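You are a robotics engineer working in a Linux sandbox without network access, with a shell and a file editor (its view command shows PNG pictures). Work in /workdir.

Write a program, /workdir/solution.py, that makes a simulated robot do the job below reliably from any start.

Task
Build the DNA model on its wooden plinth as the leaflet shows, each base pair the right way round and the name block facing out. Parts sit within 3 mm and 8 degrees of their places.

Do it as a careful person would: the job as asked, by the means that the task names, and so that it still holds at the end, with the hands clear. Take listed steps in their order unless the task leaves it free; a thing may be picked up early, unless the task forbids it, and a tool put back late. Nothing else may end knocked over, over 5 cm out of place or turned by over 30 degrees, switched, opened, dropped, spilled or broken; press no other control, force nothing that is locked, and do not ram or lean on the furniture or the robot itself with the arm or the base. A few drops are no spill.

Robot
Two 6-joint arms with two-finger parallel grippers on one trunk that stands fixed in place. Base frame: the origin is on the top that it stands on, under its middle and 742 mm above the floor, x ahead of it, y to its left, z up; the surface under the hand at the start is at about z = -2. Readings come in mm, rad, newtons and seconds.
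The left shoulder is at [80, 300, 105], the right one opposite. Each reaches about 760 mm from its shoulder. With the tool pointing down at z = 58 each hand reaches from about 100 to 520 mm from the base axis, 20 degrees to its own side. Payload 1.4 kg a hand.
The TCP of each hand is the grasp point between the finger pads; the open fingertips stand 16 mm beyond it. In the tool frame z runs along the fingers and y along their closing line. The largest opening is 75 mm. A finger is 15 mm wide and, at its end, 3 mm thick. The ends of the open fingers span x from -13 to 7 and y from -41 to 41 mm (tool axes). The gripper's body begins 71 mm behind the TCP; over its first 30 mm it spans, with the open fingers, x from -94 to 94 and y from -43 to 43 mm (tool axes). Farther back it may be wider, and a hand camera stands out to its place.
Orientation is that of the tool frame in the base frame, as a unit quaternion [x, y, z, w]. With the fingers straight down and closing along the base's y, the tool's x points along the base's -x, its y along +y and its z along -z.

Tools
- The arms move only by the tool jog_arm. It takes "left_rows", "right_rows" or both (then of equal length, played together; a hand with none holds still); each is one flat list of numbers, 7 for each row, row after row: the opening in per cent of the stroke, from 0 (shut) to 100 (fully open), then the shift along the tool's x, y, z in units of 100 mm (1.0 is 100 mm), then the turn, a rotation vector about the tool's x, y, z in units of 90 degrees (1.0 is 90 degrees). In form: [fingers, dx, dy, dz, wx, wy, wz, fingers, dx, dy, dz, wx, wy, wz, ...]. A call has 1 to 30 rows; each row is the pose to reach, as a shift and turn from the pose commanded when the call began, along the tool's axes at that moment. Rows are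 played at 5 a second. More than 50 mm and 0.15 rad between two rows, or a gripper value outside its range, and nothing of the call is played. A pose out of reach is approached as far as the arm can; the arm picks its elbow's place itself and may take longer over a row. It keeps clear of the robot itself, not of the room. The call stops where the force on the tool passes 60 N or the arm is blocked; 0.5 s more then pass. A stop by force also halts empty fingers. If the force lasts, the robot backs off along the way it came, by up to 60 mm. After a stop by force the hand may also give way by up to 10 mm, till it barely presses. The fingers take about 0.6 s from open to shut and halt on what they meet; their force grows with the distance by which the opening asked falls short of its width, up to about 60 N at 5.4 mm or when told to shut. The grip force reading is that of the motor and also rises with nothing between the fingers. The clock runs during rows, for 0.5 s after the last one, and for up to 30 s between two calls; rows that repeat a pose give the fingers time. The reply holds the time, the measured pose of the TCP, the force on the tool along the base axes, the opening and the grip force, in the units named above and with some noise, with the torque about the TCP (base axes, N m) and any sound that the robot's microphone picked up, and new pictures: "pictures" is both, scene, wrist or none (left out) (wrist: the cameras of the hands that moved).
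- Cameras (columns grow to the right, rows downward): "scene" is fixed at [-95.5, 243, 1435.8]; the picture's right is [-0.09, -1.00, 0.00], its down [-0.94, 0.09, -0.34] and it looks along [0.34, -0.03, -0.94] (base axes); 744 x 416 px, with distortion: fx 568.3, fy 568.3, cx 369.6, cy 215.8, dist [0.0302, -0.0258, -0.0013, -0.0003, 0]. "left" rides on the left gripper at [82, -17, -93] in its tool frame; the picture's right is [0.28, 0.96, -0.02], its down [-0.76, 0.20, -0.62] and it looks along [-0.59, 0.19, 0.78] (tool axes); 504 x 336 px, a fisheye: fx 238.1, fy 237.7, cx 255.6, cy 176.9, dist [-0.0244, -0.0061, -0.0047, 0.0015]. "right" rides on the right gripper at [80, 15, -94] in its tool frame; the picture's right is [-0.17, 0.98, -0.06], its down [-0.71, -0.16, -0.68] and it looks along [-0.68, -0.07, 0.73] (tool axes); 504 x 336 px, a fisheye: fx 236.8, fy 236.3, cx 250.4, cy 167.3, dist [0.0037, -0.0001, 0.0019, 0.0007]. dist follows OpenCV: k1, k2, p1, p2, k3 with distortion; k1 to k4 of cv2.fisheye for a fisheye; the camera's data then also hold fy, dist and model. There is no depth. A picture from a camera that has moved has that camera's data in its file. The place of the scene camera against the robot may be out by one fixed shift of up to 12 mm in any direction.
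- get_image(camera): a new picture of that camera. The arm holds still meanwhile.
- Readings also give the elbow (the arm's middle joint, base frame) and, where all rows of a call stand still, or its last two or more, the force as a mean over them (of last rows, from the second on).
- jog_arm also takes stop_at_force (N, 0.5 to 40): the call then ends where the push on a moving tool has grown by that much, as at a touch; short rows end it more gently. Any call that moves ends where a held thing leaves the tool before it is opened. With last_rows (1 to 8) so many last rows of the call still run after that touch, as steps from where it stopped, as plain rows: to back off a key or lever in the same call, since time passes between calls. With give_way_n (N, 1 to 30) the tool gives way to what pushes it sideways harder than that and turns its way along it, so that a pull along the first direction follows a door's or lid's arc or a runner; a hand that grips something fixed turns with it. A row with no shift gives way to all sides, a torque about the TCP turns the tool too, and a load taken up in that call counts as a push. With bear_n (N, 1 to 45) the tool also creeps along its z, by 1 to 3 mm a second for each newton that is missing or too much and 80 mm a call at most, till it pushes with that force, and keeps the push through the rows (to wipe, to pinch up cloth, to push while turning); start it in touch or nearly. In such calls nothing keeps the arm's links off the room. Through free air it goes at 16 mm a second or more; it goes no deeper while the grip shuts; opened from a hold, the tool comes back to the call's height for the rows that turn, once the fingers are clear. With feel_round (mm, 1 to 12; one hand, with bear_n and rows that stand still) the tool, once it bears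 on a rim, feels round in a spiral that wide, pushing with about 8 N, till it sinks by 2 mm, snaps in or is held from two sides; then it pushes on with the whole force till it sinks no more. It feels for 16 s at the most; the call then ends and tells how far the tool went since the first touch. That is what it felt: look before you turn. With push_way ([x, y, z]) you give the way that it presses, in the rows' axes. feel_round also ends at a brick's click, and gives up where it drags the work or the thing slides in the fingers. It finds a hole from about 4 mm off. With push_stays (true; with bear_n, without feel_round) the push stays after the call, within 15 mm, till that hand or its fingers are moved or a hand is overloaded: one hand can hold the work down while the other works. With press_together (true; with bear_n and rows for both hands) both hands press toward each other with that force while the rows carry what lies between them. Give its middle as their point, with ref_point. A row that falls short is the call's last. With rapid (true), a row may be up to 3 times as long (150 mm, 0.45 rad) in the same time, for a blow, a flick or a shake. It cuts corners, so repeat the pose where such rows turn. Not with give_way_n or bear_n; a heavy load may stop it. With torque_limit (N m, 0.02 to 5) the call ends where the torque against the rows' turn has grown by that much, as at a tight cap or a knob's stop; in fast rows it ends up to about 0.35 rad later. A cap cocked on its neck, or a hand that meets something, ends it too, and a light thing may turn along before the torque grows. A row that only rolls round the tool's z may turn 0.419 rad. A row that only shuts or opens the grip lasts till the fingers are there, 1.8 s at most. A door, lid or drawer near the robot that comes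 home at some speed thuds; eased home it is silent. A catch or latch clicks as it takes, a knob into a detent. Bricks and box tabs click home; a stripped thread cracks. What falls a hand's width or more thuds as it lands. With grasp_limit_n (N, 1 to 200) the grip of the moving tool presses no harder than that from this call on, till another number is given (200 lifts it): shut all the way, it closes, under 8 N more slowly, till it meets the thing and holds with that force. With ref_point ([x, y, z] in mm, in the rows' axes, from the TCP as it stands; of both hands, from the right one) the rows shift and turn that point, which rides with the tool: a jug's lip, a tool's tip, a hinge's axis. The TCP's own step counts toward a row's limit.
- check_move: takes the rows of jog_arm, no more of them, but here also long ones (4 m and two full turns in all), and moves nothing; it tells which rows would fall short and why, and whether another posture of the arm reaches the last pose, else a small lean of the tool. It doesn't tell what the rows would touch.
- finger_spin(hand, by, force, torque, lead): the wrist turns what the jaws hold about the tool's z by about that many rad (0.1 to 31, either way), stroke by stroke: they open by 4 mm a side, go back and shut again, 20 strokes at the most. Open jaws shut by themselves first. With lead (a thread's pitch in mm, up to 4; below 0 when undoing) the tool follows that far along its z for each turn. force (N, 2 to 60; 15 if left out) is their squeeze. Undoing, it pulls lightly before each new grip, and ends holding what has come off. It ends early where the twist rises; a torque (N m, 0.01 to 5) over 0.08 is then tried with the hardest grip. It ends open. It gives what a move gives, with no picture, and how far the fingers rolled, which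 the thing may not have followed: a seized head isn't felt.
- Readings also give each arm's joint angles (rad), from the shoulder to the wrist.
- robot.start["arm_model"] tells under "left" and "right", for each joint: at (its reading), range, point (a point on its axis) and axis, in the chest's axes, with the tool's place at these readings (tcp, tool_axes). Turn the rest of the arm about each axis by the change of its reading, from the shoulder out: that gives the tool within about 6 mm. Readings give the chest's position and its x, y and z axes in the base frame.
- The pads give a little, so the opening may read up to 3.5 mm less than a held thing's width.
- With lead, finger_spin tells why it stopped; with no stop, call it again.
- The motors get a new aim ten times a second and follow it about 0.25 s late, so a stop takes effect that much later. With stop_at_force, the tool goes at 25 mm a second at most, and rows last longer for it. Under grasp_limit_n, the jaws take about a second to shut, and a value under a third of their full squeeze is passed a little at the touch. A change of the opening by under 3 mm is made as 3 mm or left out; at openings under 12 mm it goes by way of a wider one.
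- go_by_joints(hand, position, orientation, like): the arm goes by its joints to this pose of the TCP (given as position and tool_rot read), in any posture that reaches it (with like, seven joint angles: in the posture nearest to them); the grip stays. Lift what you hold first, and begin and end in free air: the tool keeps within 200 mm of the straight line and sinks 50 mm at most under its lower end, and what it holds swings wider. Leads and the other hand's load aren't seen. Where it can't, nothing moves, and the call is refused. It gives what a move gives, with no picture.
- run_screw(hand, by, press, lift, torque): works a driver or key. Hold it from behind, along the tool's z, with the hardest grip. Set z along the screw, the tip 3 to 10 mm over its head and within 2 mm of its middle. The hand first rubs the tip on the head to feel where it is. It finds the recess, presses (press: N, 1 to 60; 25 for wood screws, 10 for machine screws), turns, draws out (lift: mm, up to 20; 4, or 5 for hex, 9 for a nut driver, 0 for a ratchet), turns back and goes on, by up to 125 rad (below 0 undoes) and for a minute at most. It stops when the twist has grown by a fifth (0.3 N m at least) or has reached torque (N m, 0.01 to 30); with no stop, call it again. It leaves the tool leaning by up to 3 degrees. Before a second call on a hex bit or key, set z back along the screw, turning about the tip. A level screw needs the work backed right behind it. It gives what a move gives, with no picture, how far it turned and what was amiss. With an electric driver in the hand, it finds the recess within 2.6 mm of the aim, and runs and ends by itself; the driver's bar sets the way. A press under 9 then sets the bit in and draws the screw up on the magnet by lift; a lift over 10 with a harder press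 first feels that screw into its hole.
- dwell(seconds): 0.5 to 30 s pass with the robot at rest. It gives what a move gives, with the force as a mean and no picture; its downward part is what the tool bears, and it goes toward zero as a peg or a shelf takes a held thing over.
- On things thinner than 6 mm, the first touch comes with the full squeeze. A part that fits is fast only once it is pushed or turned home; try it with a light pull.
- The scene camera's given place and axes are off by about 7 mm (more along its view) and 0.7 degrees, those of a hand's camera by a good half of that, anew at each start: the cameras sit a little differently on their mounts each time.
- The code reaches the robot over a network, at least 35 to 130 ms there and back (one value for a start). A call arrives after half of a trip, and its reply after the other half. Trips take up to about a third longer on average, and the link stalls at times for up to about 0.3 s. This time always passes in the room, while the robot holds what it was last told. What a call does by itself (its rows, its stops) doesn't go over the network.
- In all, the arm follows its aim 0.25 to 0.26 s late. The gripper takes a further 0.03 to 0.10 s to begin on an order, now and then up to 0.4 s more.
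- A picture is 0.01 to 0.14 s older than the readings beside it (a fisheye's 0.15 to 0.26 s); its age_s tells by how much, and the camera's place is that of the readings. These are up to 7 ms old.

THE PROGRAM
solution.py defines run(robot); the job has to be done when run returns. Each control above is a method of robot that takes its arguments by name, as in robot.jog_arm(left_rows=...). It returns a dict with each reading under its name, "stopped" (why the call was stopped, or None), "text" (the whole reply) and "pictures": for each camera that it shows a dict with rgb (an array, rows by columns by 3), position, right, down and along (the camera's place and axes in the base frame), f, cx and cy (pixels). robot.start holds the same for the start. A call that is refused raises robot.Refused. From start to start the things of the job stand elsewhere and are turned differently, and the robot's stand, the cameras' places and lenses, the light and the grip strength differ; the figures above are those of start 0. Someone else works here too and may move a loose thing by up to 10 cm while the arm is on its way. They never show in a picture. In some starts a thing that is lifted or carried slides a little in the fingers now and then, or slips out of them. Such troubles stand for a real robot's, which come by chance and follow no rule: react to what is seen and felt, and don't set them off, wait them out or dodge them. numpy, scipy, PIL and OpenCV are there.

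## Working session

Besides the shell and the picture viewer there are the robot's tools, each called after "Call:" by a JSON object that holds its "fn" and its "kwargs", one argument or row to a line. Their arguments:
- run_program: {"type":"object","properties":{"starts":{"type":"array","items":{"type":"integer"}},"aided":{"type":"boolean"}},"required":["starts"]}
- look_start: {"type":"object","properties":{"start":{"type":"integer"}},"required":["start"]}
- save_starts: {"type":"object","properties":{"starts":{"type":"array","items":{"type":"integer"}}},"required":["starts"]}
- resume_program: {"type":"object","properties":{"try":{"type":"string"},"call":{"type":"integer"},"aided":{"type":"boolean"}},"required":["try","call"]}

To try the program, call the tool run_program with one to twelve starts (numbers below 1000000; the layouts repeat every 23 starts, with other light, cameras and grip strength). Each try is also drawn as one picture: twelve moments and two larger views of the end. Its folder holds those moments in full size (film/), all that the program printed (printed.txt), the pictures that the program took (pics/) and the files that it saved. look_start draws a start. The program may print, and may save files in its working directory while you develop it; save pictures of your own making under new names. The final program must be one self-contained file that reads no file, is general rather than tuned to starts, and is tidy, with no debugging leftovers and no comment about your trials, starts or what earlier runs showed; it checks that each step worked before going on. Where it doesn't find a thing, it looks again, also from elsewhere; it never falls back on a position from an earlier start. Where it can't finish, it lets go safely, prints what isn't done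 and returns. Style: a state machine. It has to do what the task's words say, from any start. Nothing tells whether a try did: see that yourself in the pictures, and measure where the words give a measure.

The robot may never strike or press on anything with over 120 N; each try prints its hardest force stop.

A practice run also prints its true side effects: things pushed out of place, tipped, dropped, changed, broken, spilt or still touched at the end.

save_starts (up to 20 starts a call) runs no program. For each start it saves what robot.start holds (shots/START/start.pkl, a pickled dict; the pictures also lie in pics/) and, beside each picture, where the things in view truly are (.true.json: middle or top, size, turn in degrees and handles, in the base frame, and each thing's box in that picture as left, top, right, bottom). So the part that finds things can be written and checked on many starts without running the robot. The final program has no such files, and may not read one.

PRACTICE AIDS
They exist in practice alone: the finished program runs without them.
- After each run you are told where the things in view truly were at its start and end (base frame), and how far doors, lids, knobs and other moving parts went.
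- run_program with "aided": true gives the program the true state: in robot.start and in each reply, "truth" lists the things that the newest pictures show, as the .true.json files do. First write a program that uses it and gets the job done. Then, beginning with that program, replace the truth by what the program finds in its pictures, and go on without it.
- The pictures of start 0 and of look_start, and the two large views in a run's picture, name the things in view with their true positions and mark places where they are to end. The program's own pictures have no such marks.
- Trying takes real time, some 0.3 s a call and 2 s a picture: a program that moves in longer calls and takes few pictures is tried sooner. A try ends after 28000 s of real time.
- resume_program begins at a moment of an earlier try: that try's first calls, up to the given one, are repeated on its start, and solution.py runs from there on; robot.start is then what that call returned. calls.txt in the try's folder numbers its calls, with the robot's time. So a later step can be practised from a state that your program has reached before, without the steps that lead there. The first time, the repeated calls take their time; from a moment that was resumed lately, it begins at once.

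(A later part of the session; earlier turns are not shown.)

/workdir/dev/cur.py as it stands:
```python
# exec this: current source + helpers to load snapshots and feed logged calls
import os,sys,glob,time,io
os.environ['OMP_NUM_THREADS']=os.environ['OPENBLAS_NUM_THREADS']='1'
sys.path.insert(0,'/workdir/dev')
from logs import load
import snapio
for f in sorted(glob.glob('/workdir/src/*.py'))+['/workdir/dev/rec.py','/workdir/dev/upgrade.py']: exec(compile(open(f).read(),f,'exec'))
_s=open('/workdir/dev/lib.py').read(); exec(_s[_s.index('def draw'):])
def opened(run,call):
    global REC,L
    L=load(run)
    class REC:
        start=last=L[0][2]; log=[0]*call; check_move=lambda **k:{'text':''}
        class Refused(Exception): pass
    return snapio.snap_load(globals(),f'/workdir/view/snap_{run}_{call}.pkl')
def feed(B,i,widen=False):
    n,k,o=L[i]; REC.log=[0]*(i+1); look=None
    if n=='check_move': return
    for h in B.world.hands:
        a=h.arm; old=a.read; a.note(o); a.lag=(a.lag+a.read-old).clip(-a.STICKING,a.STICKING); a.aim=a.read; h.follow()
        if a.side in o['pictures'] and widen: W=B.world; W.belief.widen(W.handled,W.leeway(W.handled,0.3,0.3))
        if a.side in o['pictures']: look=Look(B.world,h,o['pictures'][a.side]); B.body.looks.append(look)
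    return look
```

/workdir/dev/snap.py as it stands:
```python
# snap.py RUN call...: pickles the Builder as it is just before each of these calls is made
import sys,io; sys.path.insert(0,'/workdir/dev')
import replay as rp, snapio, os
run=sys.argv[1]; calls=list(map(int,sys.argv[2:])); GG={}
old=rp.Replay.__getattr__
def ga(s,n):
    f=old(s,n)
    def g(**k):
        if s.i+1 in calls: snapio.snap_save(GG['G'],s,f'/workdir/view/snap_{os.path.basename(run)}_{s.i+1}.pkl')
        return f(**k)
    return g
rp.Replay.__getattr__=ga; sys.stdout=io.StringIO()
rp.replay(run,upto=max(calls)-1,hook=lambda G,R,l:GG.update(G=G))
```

View /workdir/view/a.png

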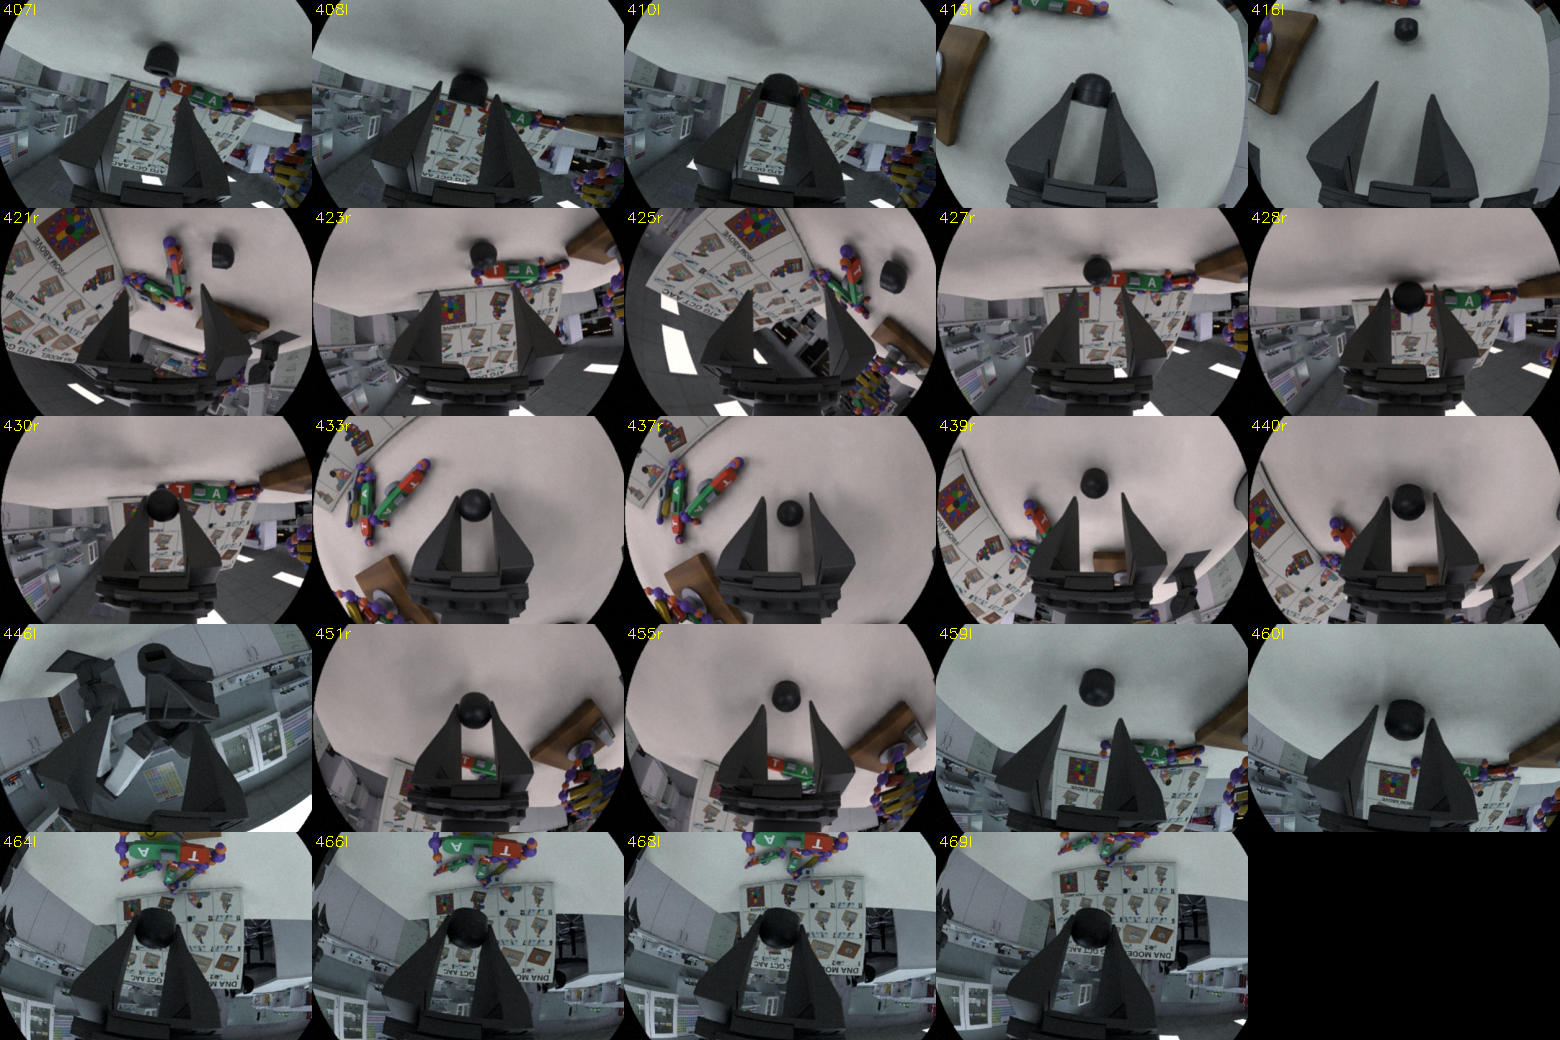

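```bash
cd /workdir; ls; ls runs | tail -30; wc -l src/*; ls /tmp/*.py | head -50; ps aux | grep python | head
```

```text
dev
pics
runs
shots
solution.py
src
start0
view
052_start330
052_start331
052_start332
053_start314
054_start314
054_start327
054_start51
054_start74
055_start314
056_start314
057_start314
058_start314
059_start333
059_start334
059_start335
059_start336
059_start337
059_start338
060_start339
060_start340
060_start341
060_start342
060_start343
060_start344
060_start345
060_start346
060_start347
060_start348
060_start349
060_start350
   114 src/a_geometry.py
   154 src/b_solids.py
   117 src/c_kit.py
   240 src/d_view.py
    74 src/f_kinematics.py
   112 src/g_arm.py
   353 src/h_world.py
   386 src/i_look.py
   194 src/j_leaflet.py
   169 src/k_room.py
   304 src/l_plan.py
   211 src/m_skills.py
   561 src/n_machine.py
  2989 total
/tmp/a.py
/tmp/capt.py
/tmp/e.py
/tmp/e1.py
/tmp/f.py
/tmp/final_v1.py
/tmp/final_v2.py
/tmp/final_v3.py
/tmp/final_v4.py
/tmp/final_v5.py
/tmp/final_v6.py
/tmp/final_v7.py
/tmp/g.py
/tmp/k.py
/tmp/last_solution.py
/tmp/lf0.py
/tmp/lie.py
/tmp/lie2.py
/tmp/lv0.py
/tmp/lv1.py
/tmp/lv_base.py
/tmp/new_leaf.py
/tmp/new_title.py
/tmp/p.py
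/tmp/p2.py
/tmp/pp.py
/tmp/q.py
/tmp/q2.py
/tmp/r.py
/tmp/r2.py
/tmp/r3.py
/tmp/r4.py
/tmp/t.py
/tmp/t1.py
/tmp/t10.py
/tmp/t2.py
/tmp/t3.py
/tmp/t4.py
/tmp/t5.py
/tmp/t6.py
/tmp/t7.py
/tmp/t8.py
/tmp/t9.py
agent    24857  0.0  0.0   4320  2676 ?        S    07:45   0:00 grep python
```

```bash
cd /workdir; cat /tmp/t8.py
```

```text
exec(open('/workdir/dev/cur.py').read())
L=load('060_start346'); ims=[]
for i in range(405,470):
    n,k,o=L[i]
    if n=='check_move' or not isinstance(o,dict): continue
    for c,p in o['pictures'].items():
        im=np.ascontiguousarray(p['rgb'][...,::-1]); im=cv2.resize(im,None,fx=.62,fy=.62,interpolation=cv2.INTER_AREA); cv2.putText(im,f'{i}{c[0]}',(2,14),0,.5,(0,255,255),1); ims.append(im)
print(len(ims)); ims+=[ims[0]*0]*(-len(ims)%5)
cv2.imwrite('view/a.png',np.vstack([np.hstack(ims[i:i+5]) for i in range(0,len(ims),5)]))
```

```bash
cd /workdir; pkill -f dev/snap.py; sed -n 380,405p runs/060_start346/calls.txt | cut -c1-220; grep -n "" runs/060_start346/trace.txt | grep -n -i -E "cap" | head -30 | cut -c1-200
```

```text
380 823.5 s jog_arm
381 824.7 s jog_arm
382 826.0 s jog_arm
383 827.6 s jog_arm
384 828.9 s check_move
385 833.6 s jog_arm
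386 834.5 s check_move
387 839.9 s jog_arm
388 842.4 s jog_arm
389 843.9 s jog_arm
390 845.4 s jog_arm
391 845.9 s check_move
392 848.5 s jog_arm
393 850.1 s jog_arm
394 851.9 s jog_arm
395 854.4 s go_by_joints
396 854.8 s check_move
397 858.9 s jog_arm
398 859.1 s check_move
399 863.2 s jog_arm
400 864.9 s check_move
401 869.2 s jog_arm
402 871.1 s check_move
403 875.8 s jog_arm
404 882.4 s check_move
405 886.4 s jog_arm
220:220:[364] t=784 MOVE right cap [ 138. -219.   -2.] -> [240. -20.] w 31.3 lean 15
225:225:[383] t=828 MOVE left cap [240. -21.  -1.] -> cap w 31.3 lean -25
232:232:  [392] LOSE cap [254.  31. 165.] 24 
233:233:  [394] ADD cap [273. -11.  -1.] 0.01 
238:238:[403] t=876 MOVE left cap [269.  -8.  24.] -> RESCUE tilt 179 w 31.3 lean 47
239:239:  [407] slid cap 0.70 0.78 [ 4.19 -0.37 -0.5 ] [-0.28 -0.81 -2.24] 
243:243:  [415] LOSE cap [259.  -5.  23.] 8 
244:244:  [416] ADD cap [324.   8.   7.] 14.75 
251:251:[425] t=942 MOVE right cap [332.  11.  15.] -> RESCUE tilt 91 w 31.3 lean 46
255:255:  [437] slid cap 0.04 0.95 [0.45 9.59 0.24] [-0.   -0.   -0.95] 
257:257:[437] t=975 MOVE right cap [290. -13.  -1.] -> [240.   0.] w 31.3 lean 0
262:262:[455] t=1019 MOVE left cap [238.   1.  -1.] -> cap w 31.3 lean -25
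266:266:Setback: the cap and its place do not show as they should
419:419:[714] t=1681 MOVE left cap [382. 421.  -1.] -> cap w 31.3 lean -25
```

```bash
cd /workdir; cat src/n_machine.py
```

```text
# ---------------------------------------------------------------------------
# The state machine
# ---------------------------------------------------------------------------


class Builder:
    """Each state is a method that does one thing, checks it and returns the next state."""

    MOST_SETBACKS, MOST_SEARCHES, MOST_MOVES = 10, 14, 90
    # The first views of the table: each hand's bearing, radius, height and lean.
    SWEEP = ((35, 300, 200, 16), (-35, 300, 200, 16), (-50, 170, 160, 4), (0, 170, 160, 4), (50, 170, 160, 4))
    # What is tried on the cap, in rounds of three: the force in N, and how far aside and ahead the finger lies.
    # A cap that has cocked on its peg yields only to a push on its high side.
    PRESSES = ((26, 0, 0), (35, 0, 0), (45, 0, 0), *2 * ((35, 9, -8), (35, -12, -5), (35, 0, -19)), (53, 0, 0))

    def __init__(self, robot):
        # A fit without a solution, or an empty choice of postures, counts as a setback too.
        self.troubles = (Setback, robot.Refused, ValueError, cv2.error)
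        self.body = Body(robot)
        self.world = self.body.world
        self.planner = Planner(self.world)
        self.steps, self.move, self.no_block_at, self.model_in_doubt = [], None, [], False
        self.setbacks = self.searches = self.moves = self.presses = 0

    def run(self):
        state = self.survey
        while state:
            try:
                state = state()
            except self.troubles as trouble:
                print("Setback:", trouble)
                DEBUG(traceback.format_exc()) if not isinstance(trouble, Setback) else 0
                self.setbacks += 1
                state = self.recover if self.setbacks <= self.MOST_SETBACKS + 4 else self.finish

    # -- Finding things ------------------------------------------------------

    def survey(self):
        """Both hands look over the table from high up, and from other bearings while the leaflet does not show."""
        body, world = self.body, self.world
        for hand in body.hands:
            hand.arm.get_in_step()
        for width in (1.0, 0.6, 0.3):
            for bearing, *view in self.SWEEP:
                ways = {hand: hand.arm.paced([hand.overview(width * bearing, *view)], 38) for hand in body.hands}
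                body.perform({hand: [(posture, FULL_GAP) for posture in ways[hand]] for hand in ways}, look=True)
            *world.leaflet, score = find_leaflet(world, body.looks)
            if score > 0.45:
                break
        for look in body.looks:
            world.curiosity *= 1 - 0.7 * body.view_merits(look.hand, look.camera()[None], self.cells(), UP, 330)[0]
        self.look_for_block(body.looks)
        return self.read_leaflet

    def read_leaflet(self):
        """Reads the strand off the leaflet's title, from more places as long as a letter is in doubt."""
        body, world, readings = self.body, self.world, 0.0
        for distance in (300, 260, 340, 260, 300):
            place, size = world.leaflet
            title = apply(place, on_leaflet(*np.mgrid[30:-181:-35, 270:301:30].reshape(2, -1)) * size)
            body.view(title, -(place @ turn(y=BOARD_LEAN))[:3, 0], np.ones(len(title)), distance)
            *world.leaflet, _ = find_leaflet(world, body.looks)
            reading = read_title(body.looks[-1], *world.leaflet)
            DEBUG("title", reading.argmax(1), reading.max(1), np.diff(np.sort(reading))[:, -1])
            readings = readings + reading * (reading.max(1).min() > 0.6)
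            if np.diff(np.sort(readings))[:, -1].min() > 0.05:
                strand = "".join(list(LETTERS)[letter] for letter in readings.argmax(1))
                print("The leaflet's strand is %s." % strand)
                self.steps = leaflet_steps(strand)
                return self.choose
        raise Setback("the leaflet's title cannot be read")

    def cells(self):
        return np.c_[self.world.cells, np.full(len(self.world.cells), self.world.floor)]

    def look_for_block(self, looks):
        world = self.world
        if BLOCK in world.fallen:
            looks, guesses = looks[-1:], fallen_block_guesses(world, looks[-1])
        else:
            # Places that were ruled out get another chance when it shows nowhere else.
            ruled_out = self.no_block_at if self.searches < 6 else []
            guesses = [guess for guess in block_guesses(world, looks, 6)
                       if all(np.linalg.norm(guess[0][:2, 3] - place) > 8 for place in ruled_out)]
        place = find_block(world, looks, guesses)
        if place is not None:
            block = world.add(BLOCK, place, astray=BLOCK in world.fallen)
            doubt = spread(3, 3) if BLOCK in world.fallen else spread((2.5, 2.5, 0.1), (0.1, 0.1, 3))
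            world.belief.forget(block, doubt)

    def missing(self):
        """The kinds of which fewer loose parts are known than the open steps need."""
        wanted = [PLINTH] + [step.kind for step in self.steps if not step.part]
        return [kind for kind in KINDS if len(self.world.loose(kind)) < wanted.count(kind)]

    def search(self):
        """One more look at the table, where a missing part is most likely."""
        self.searches += 1
        self.world.curiosity *= 1 - 0.7 * self.body.view(self.cells(), UP, self.world.curiosity, 330)
        if BLOCK in self.missing():
            self.look_for_block(self.body.looks[-1 - min(self.searches, 3):])
        return self.choose

    def find_front(self):
        """Finds the name on the block, and takes the block's pose so that it stands upright on the -y side."""
        body, world = self.body, self.world
        block = world.handled = world.loose(BLOCK)[0]
        for _ in range(3):
            # Its long edges fit wherever it is along its length.
            world.belief.loosen(block, spread((6, 0, 0), 0))
            normals = np.outer((-1, 1), block.pose()[:3, 1])
            body.view(world.middle_of(block) + 8 * normals, normals, np.array([1, not block.turn_known]), 190)
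            side, way = lettering(body.looks[-1], block) if body.sees(block) else (0, None)
            if way is not None:
                back_to_front = (way != 0) == (side > 0)
                # A blank side will do, unless the other one seemed blank too.
                block.turn_known = way != 0 or not (back_to_front and block.turn_known)
                if back_to_front:
                    block.put(block.parent, block.local @ turn(z=np.pi), spread((1, 1, 0.1), (0.1, 0.1, 1)))
                if way < 0:
                    world.turn_over(block, turn(y=np.pi))
            if way or block not in world.parts:
                break
        if not block.turn_known:
            self.no_block_at.append(block.pose()[:2, 3])
            self.give_up_on(block)
        return self.choose

    def study(self):
        """A closer look at a part of which it is not yet sure how it lies."""
        part = self.world.handled
        part.studies += 1
        self.body.view_anew(part)
        self.confirm(part)
        return self.choose

    def confirm(self, part):
        """Makes sure that a part is where it is believed to be, if need be by looking from elsewhere."""
        for _ in range(2):
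            if part in self.world.parts and not self.body.sees(part):
                self.body.view_anew(part)
        if not self.body.sees(part):
            self.give_up_on(part)

    def lose(self, part):
        self.searches = 0
        if part in self.world.parts:
            self.world.lose(part)

    def give_up_on(self, part):
        self.lose(part)
        raise Setback("the %s is not where it was" % part.kind.name)

    # -- Deciding ------------------------------------------------------------

    def choose(self):
        """Decides on the next move toward the first open step of the leaflet."""
        world, planner, self.move = self.world, self.planner, None
        step = next((step for step in self.steps if not step.part), None)
        if self.setbacks > self.MOST_SETBACKS or self.moves > self.MOST_MOVES:
            return self.finish
        if step is None or self.model_in_doubt:
            return self.inspect
        parts, world.sought = world.loose(step.kind), set(self.missing())
        needed_now = not (parts and world.plinth)
        if world.sought and self.searches < (self.MOST_SEARCHES if needed_now else 3):
            return self.search
        if needed_now:
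            print("The %s was not found." % (step.kind if world.plinth else PLINTH).name)
            return self.finish
        if step.kind is BLOCK and not parts[0].turn_known:
            return self.find_front
        if step.kind is CAP and not parts[0].top_known:
            world.handled = parts[0]
            return self.study
        for part in filter(world.is_astray, world.parts):
            world.handled = part
            if not part.studies:
                return self.study
            self.move = planner.rescue(part)
            if self.move:
                return self.approach
        parts = [part for part in parts if not world.is_astray(part)]
        if not parts:
            raise Setback("no hand can get at the fallen %s" % step.kind.name)
        seated = [part for part in parts if part.parent is world.plinth]
        if step.snug and any(part.turn_known for part in seated):
            return self.bring_thumb
        hemmed = planner.hemmed_in()
        urgent = seated or [part for part in parts if part in hemmed]
        self.move = planner.supply(step, urgent) if urgent else None
        if step.under and step.under.under:
            for part in hemmed:
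                self.move = self.move or (planner.clear_away(part) if part.relays < 2 else None)
        self.move = self.move or planner.supply(step, parts)
        for part in parts:
            self.move = self.move or planner.rescue(part)
        if not self.move:
            world.set_back_leaflet(max(parts, key=lambda part: part.sightings))
            raise Setback("no hand can bring %s to its place" % step.name)
        world.handled = self.move.part
        return self.approach if world.handled.top_known or world.handled.studies > 3 else self.study

    # -- Taking a part -------------------------------------------------------

    def approach(self):
        """Brings the open jaws down around the part, by sight."""
        body, move = self.body, self.move
        hand, part = move.hand, move.part
        body.make_way_for(hand)
        self.moves += 1
        hover, low = hand.reach(np.array([shift(*PICK_HOVER * move.way) @ part.pose(), part.pose()]), move.grip)[0]
        if not body.set_out(hand, hover, move.width + JAW_PLAY, look=True, onward=[low]):
            hand.troubles.append(hand.bound_for)
            return self.choose
        for tolerance in (0.0, 2.0, 2.2, 2.5, 3.2):
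            if not body.sees(part):
                self.give_up_on(part)
            off = (hand.jaws.pose() @ inverse(move.grip) - part.pose())[:3, 3]
            DEBUG("approach", off)
            short = off @ move.way
            if np.linalg.norm(off - short * move.way) < 1.4 * tolerance and abs(short) < tolerance:
                return self.grasp
            way = [shift(*share * short * move.way) @ part.pose() for share in (0.8, 0.1, 0.0)]
            body.glide(hand, way, move.grip, 6, look=True)
        raise Setback("the jaws do not get around the %s" % part.kind.name)

    def holds(self):
        return abs(self.move.hand.arm.gap + 1 - self.move.width) < 3.5

    def grasp(self):
        """Shuts the jaws, checks the width between them and lifts."""
        move = self.move
        hand, part = move.hand, move.part
        tips = shift(z=14)
        miss = to_twist(inverse(hand.jaws.pose() @ tips) @ part.pose() @ move.grip @ tips)
        self.body.set_jaws(hand, 0.0)
        if not self.holds():
            if part.parent is self.world.table:
                # It may lie otherwise than it seemed.
                self.lose(part)
            raise Setback("the jaws did not shut on the %s" % part.kind.name)
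        # The pads centre the part and square it with themselves.
        in_jaws = tips @ from_twist(miss * (1, 0, 1, 0, 1, 0)) @ inverse(move.squared @ tips)
        part.put(hand.jaws, in_jaws @ turn(z=move.twin_turn), spread(0.7, 0.7))
        rescued = move.step is None and move.spot is None
        self.body.rise(hand, PICK_HOVER, move.way, look=rescued)
        if rescued:
            return self.seek_refuge
        return self.carry if part.turn_known else self.find_slot

    def seek_refuge(self):
        """Picks a spot in the open for the held part, to start afresh with it from there."""
        move = self.move
        self.check_load()
        move.step, move.spot, move.way = None, self.planner.refuge(move.hand, move.part), UP
        if move.part.kind is BLOCK:
            # Its name may not have shown where it lay.
            move.part.turn_known = False
        return self.carry

    def find_slot(self):
        """Shows the cap's underside to the other hand's camera, to learn how its slot lies."""
        hand, cap = self.move.hand, self.move.part
        for _ in range(4):
            self.body.present(hand, cap)
            yaw, match = slot_in(self.body.looks[-1], cap)
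            DEBUG("slot", yaw / DEG, match)
            self.body.make_way_for(hand)
            if match > 0.6:
                cap.put(hand.jaws, cap.local @ turn(z=yaw), spread(0.7, 0.7))
                self.move.spot, cap.turn_known = self.move.spot @ turn(z=yaw), True
                return self.carry
        cap.top_known = False
        raise Setback("the slot in the cap does not show")

    # -- Putting it in its place ---------------------------------------------

    def goal(self):
        step = self.move.step
        return seat_of(self.world, step) @ shift(z=step.snug * self.world.size) if step else self.move.spot

    def entry(self):
        return self.move.step.entry * self.world.size

    def offset(self):
        """The twist from the goal to the part."""
        off = to_twist(inverse(self.goal()) @ self.move.part.pose())
        off[5] = wrap(off[5], self.move.part.kind.fit_symmetry)
        return off

    def check_load(self):
        if not self.holds():
            raise Setback("the %s has slipped out of the fingers" % self.move.part.kind.name)

    def model(self):
        return [self.world.plinth] + [step.part for step in self.steps if step.part]

    def sees_seat(self):
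        return any(map(self.body.sees, self.model()[-2:]))

    def steer(self, offsets, step, look=False, touching=False):
        """Takes the held part through poses relative to its goal."""
        if touching:
            self.world.jolt(1.0)
        self.body.glide(self.move.hand, [self.goal() @ T for T in offsets], inverse(self.move.part.local),
                        step, look, touching)

    def carry(self):
        """Takes the part over its goal, and checks that both are as expected."""
        body, move = self.body, self.move
        height = self.entry() + SEAT_HOVER if move.step else PICK_HOVER
        for higher in (0, 10, 20):
            posture, lean = move.hand.reach(shift(z=height + higher) @ self.goal(), inverse(move.part.local))
            if lean == np.inf:
                raise Setback("the %s cannot be put down with this grip" % move.part.kind.name)
            body.travel(move.hand, posture, look=True)
            self.check_load()
            if np.linalg.norm((move.part.pose() - self.goal())[:2, 3]) > 12:
                continue
            if not move.step:
                return self.set_down
            if not self.sees_seat():
                self.world.belief.loosen(self.world.plinth, NUDGED)
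            elif body.sees(move.part):
                return self.align
        self.model_in_doubt = not self.sees_seat()
        raise Setback("the %s and its place do not show as they should" % move.part.kind.name)

    def set_down(self):
        """Stands the part on the table, to be taken again."""
        body, world, move = self.body, self.world, self.move
        hand, part = move.hand, move.part
        if Room(world, hand).clearance(carried(move.spot[None], part.shape.beads(8) * world.size), 5)[0] < 5:
            raise Setback("the spot for the %s is no longer free" % part.kind.name)
        body.glide(hand, [shift(z=z) @ move.spot for z in (6, 2, -1.5)], inverse(part.local), 5)
        if is_flat(inverse(world.table.pose()) @ move.spot):
            part.relays += 1
            part.put(world.table, shift(*part.pose()[:2, 3]) @ turn(z=yaw_of(part.pose())),
                     spread((1, 1, 0.1), (0.1, 0.1, 1.5)))
            self.let_go()
        else:
            # It settles as it will, and has to be found anew.
            body.set_jaws(hand, move.width + JAW_PLAY)
            self.lose(part)
            body.rise(hand, 2 * PICK_HOVER, unit(0.2 * UP - hand.jaws.pose()[:3, 2]), look=True)
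        return self.choose

    def align(self):
        """Centres the part just above its seat, by sight."""
        tolerance = 0.5 if self.move.part.kind is BLOCK else 0.9
        for gap in (3.5, 2.5, 2.0, 2.0):
            self.steer([shift(z=self.entry() + gap)], 4, look=True)
            self.check_load()
            off = self.offset()
            DEBUG("align", off)
            miss = np.abs(off[[0, 1, 5]] / (1, 1, 1.2 * DEG)).max() if self.body.sees(self.move.part) else np.inf
            if miss < tolerance:
                break
        if miss > 5:
            raise Setback("the %s does not come to hang over its seat" % self.move.part.kind.name)
        return self.insert

    def insert(self):
        """Lowers the part with a light push, and eases it about where it catches."""
        move = self.move
        # Every further attempt comes down a little differently.
        miss = from_twist(self.body.chance.normal(0, spread((0.4, 0.4, 0), (0, 0, 1))) * min(move.attempts, 2))
        move.attempts += 1
        if move.part.kind is CAP:
            # The cap's shadow on its seat would pass for a slide in the fingers.
            self.world.handled = None
        self.steer([miss @ shift(z=self.entry() + 1), miss @ shift(z=self.entry() - 4)], 1.5)
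        catches = 0
        for _ in range(8):
            height = self.offset()[2]
            aim = max(height - 7, -3.0)
            self.steer([shift(z=aim)], 2, look=aim < -2, touching=True)
            DEBUG("insert", aim, self.offset())
            if self.offset()[2] < 1.3 and aim < -2:
                return self.release
            if self.offset()[2] > height - 2:
                catches += 1
                if catches > 2:
                    break
                angles = np.arange(10) * np.pi / 4
                circle = [shift(1.8 * catches * np.cos(a), 1.8 * catches * np.sin(a), aim + 2)
                          @ turn(z=1.5 * catches * DEG * np.sin(1.5 * a)) for a in angles]
                self.steer(circle + [shift(z=aim + 2)], 4, look=True, touching=True)
        if move.step.snug or self.offset()[2] < 0.62 * self.entry():
            # What has entered its seat may drop home; a snug part may have bound, and would lift its seat.
            return self.release
        self.steer([shift(z=self.entry() + 8)], 3, look=True, touching=True)
        if move.attempts >= 4:
            raise Setback("%s does not go home" % move.step.name)
        return self.align

    def comes_free(self):
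        """Opens the jaws, and tells whether the part stays behind rather than going along with a finger."""
        hand, part = self.move.hand, self.move.part
        # The pale block and the black cap hardly show in the fingers' shade.
        shows, held = part.kind not in (BLOCK, CAP), inverse(hand.jaws.pose()) @ part.pose()
        self.body.set_jaws(hand, self.move.width + JAW_PLAY, look=shows)
        aside = (inverse(hand.jaws.pose()) @ part.pose() - held)[1, 3]
        DEBUG("opened", part.kind.name, aside, self.body.sees(part)) if shows else 0
        return not shows or self.body.sees(part) and abs(aside) < JAW_PLAY / 3

    def let_go(self):
        if not (self.move.step and self.move.step.snug):
            self.body.ease_off(self.move.hand)
        for retries in (2, 1, 0):
            if self.comes_free() or not retries:
                break
            self.body.set_jaws(self.move.hand, 0.0)
        self.body.rise(self.move.hand, PICK_HOVER - 6, look=True)
        self.confirm(self.move.part)

    def sits(self):
        off = self.offset()
        return np.abs(off[:3]).max() < 2.0 and np.linalg.norm(off[3:]) < 5 * DEG

    def release(self):
        """Lets go, and checks from above that the part sits in its place."""
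        step, part, plinth = self.move.step, self.move.part, self.world.plinth
        part.put(plinth, inverse(plinth.pose()) @ self.goal(),
                 spread((0.7, 0.7, 0.5 + step.snug / 4), (0.4, 0.4, 1.2)))
        self.let_go()
        DEBUG("released", self.offset(), part.local[:2, 3])
        if step.snug:
            return self.bring_thumb
        if not self.sits():
            self.body.view_anew(part)
            DEBUG("released", self.offset(), "second look")
        if not self.sits():
            raise Setback("%s does not sit right" % step.name)
        return self.tick_off

    def bring_thumb(self):
        """Brings a level hand over the cap, to press it as a thumb would: that cannot buckle the helix."""
        cap = next(cap for cap in self.world.loose(CAP) if cap.parent is self.world.plinth)
        forces = [force for force, _, _ in self.PRESSES[self.presses:][:3]]
        if not forces:
            return self.finish
        move = self.move = self.planner.thumb(self.steps[-1], cap, max(forces) + 3)
        self.body.make_way_for(move.hand)
        self.body.travel(move.hand, move.hand.reach(self.world.top_of(cap, PICK_HOVER), move.grip)[0], 0.0, look=True)
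        return self.press

    def press(self):
        """Presses the cap, differently each time, and sees from the side how far it has gone."""
        body, world, move = self.body, self.world, self.move
        hand, cap = move.hand, move.part
        force, aside, ahead = self.PRESSES[self.presses]
        grip = shift(*move.grip[:2, :3] @ (aside, 0, ahead)) @ move.grip
        body.glide(hand, [world.top_of(cap, 8)], grip, 5, look=True)
        body.glide(hand, [world.top_of(cap)], grip, 2)
        body.push(hand, (1, 2, 3, 4))
        off = (hand.jaws.pose() @ inverse(grip) - world.top_of(cap))[:3, 3]
        DEBUG("thumb on", off, hand.arm.force)
        bears = np.abs(off[:2]).max() < (2.5 if ahead else 4) and off[2] > -7
        up_and_down = np.r_[np.linspace(6, force, 13), force, np.linspace(force, 0, 13)] - 4
        body.push(hand, up_and_down if bears else (-2, -4))
        world.belief.loosen(cap, spread((0.3, 0.3, 3), 0.3))
        body.glide(hand, [world.top_of(cap, 20)], grip, 6, look=True)
        height = to_twist(inverse(seat_of(world, move.step)) @ cap.pose())[2]
        DEBUG("insert", height)
        self.presses += bears
        if not body.sees(cap):
            self.confirm(cap)
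            raise Setback("the cap's gap does not show")
        if not bears:
            raise Setback("the finger does not come to lie on the cap")
        if height < 1.2 + 0.14 * self.presses:
            return self.tick_off
        if height > move.step.snug + 1.5 and self.presses > 1:
            cap.turn_known, self.presses = False, 0
            raise Setback("the cap's slot does not take the peg")
        if self.presses % 3 and self.presses < len(self.PRESSES):
            return self.press
        hand.troubles.append(hand.bound_for)
        return self.bring_thumb

    def tick_off(self):
        self.move.step.part, self.move.part.built_in = self.move.part, True
        self.setbacks = self.searches = 0
        return self.choose

    # -- Setbacks and the end ------------------------------------------------

    def recover(self):
        """Gets the hand into free air; what it still holds is stood on the table to start afresh."""
        move, world = self.move, self.world
        if move is None:
            return self.search if self.steps else self.survey
        hand, part = move.hand, move.part
        hand.troubles.append(hand.bound_for)
        if world.load_of(hand) and self.holds():
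            self.body.rise(hand, 20, move.way, look=True)
            return self.seek_refuge
        if world.load_of(hand):
            if move.step and np.linalg.norm(self.offset()[:2]) < 4:
                # It slipped out right over its seat, and may have fallen into it.
                return self.release
            self.lose(part)
        self.move = None
        self.body.set_jaws(hand, move.width + JAW_PLAY)
        self.body.rise(hand, PICK_HOVER, move.way, look=True)
        return self.choose

    def inspect(self):
        """Looks at the model from two sides. Steps whose parts have come off it are open again."""
        body, world = self.body, self.world
        world.jolt(3.0 if self.model_in_doubt else 0.5)
        evidence = dict.fromkeys(self.model(), 0.0)
        around = about(2, np.arange(0, 360, 30) * DEG) @ unit(np.array([2, 0, 1]))
        points = np.repeat([world.top_of(part)[:3, 3] for part in evidence], len(around), axis=0)
        weights = np.ones(len(points))
        for _ in range(2):
            weights *= 1 - body.view(points, np.resize(around, points.shape), weights, 280)
            for part in evidence:
                evidence[part] += body.looks[-1].evidence(part)
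        DEBUG("inspect", np.round(list(evidence.values())).astype(int).tolist())
        self.model_in_doubt = max(evidence.values()) <= 0
        if self.model_in_doubt:
            raise Setback("the plinth is not where it was")
        for step in [step for step in reversed(self.steps) if step.part]:
            # The black cap does not show against a dark room, but it can only have gone with its seat.
            if evidence[step.part] > -10 or step.snug and evidence[step.under.part] > -10:
                break
            world.lose(step.part)
            step.part, self.presses = None, 0
        return self.finish if self.steps[-1].part else self.choose

    def faults(self):
        """What is not as the leaflet shows it."""
        if not self.steps:
            yield "the leaflet was not read, so nothing is built"
        for step in self.steps:
            if not step.part:
                yield "%s is not in" % step.name
                continue
            off = to_twist(inverse(sized(step.place, self.world.size)) @ step.part.local)
            mm, degrees = np.linalg.norm(off[:3]), np.linalg.norm(off[3:]) / DEG
            DEBUG("final", step.name, off) if mm > 1.5 or degrees > 3 else 0
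            if mm > 3 or degrees > 8:
                yield "%s sits %.1f mm and %.0f degrees off" % (step.name, mm, degrees)

    def finish(self):
        """Puts down what is still held, takes the hands clear and tells what is not done."""
        try:
            for hand in filter(self.world.load_of, self.body.hands):
                self.body.put_down_here(hand)
            self.body.make_way_for(None)
        except self.troubles as trouble:
            print("The hands stay where they are:", trouble)
        faults = list(self.faults())
        print("Not done: %s." % "; ".join(faults) if faults else "The model is built.")


def run(robot):
    Builder(robot).run()
```

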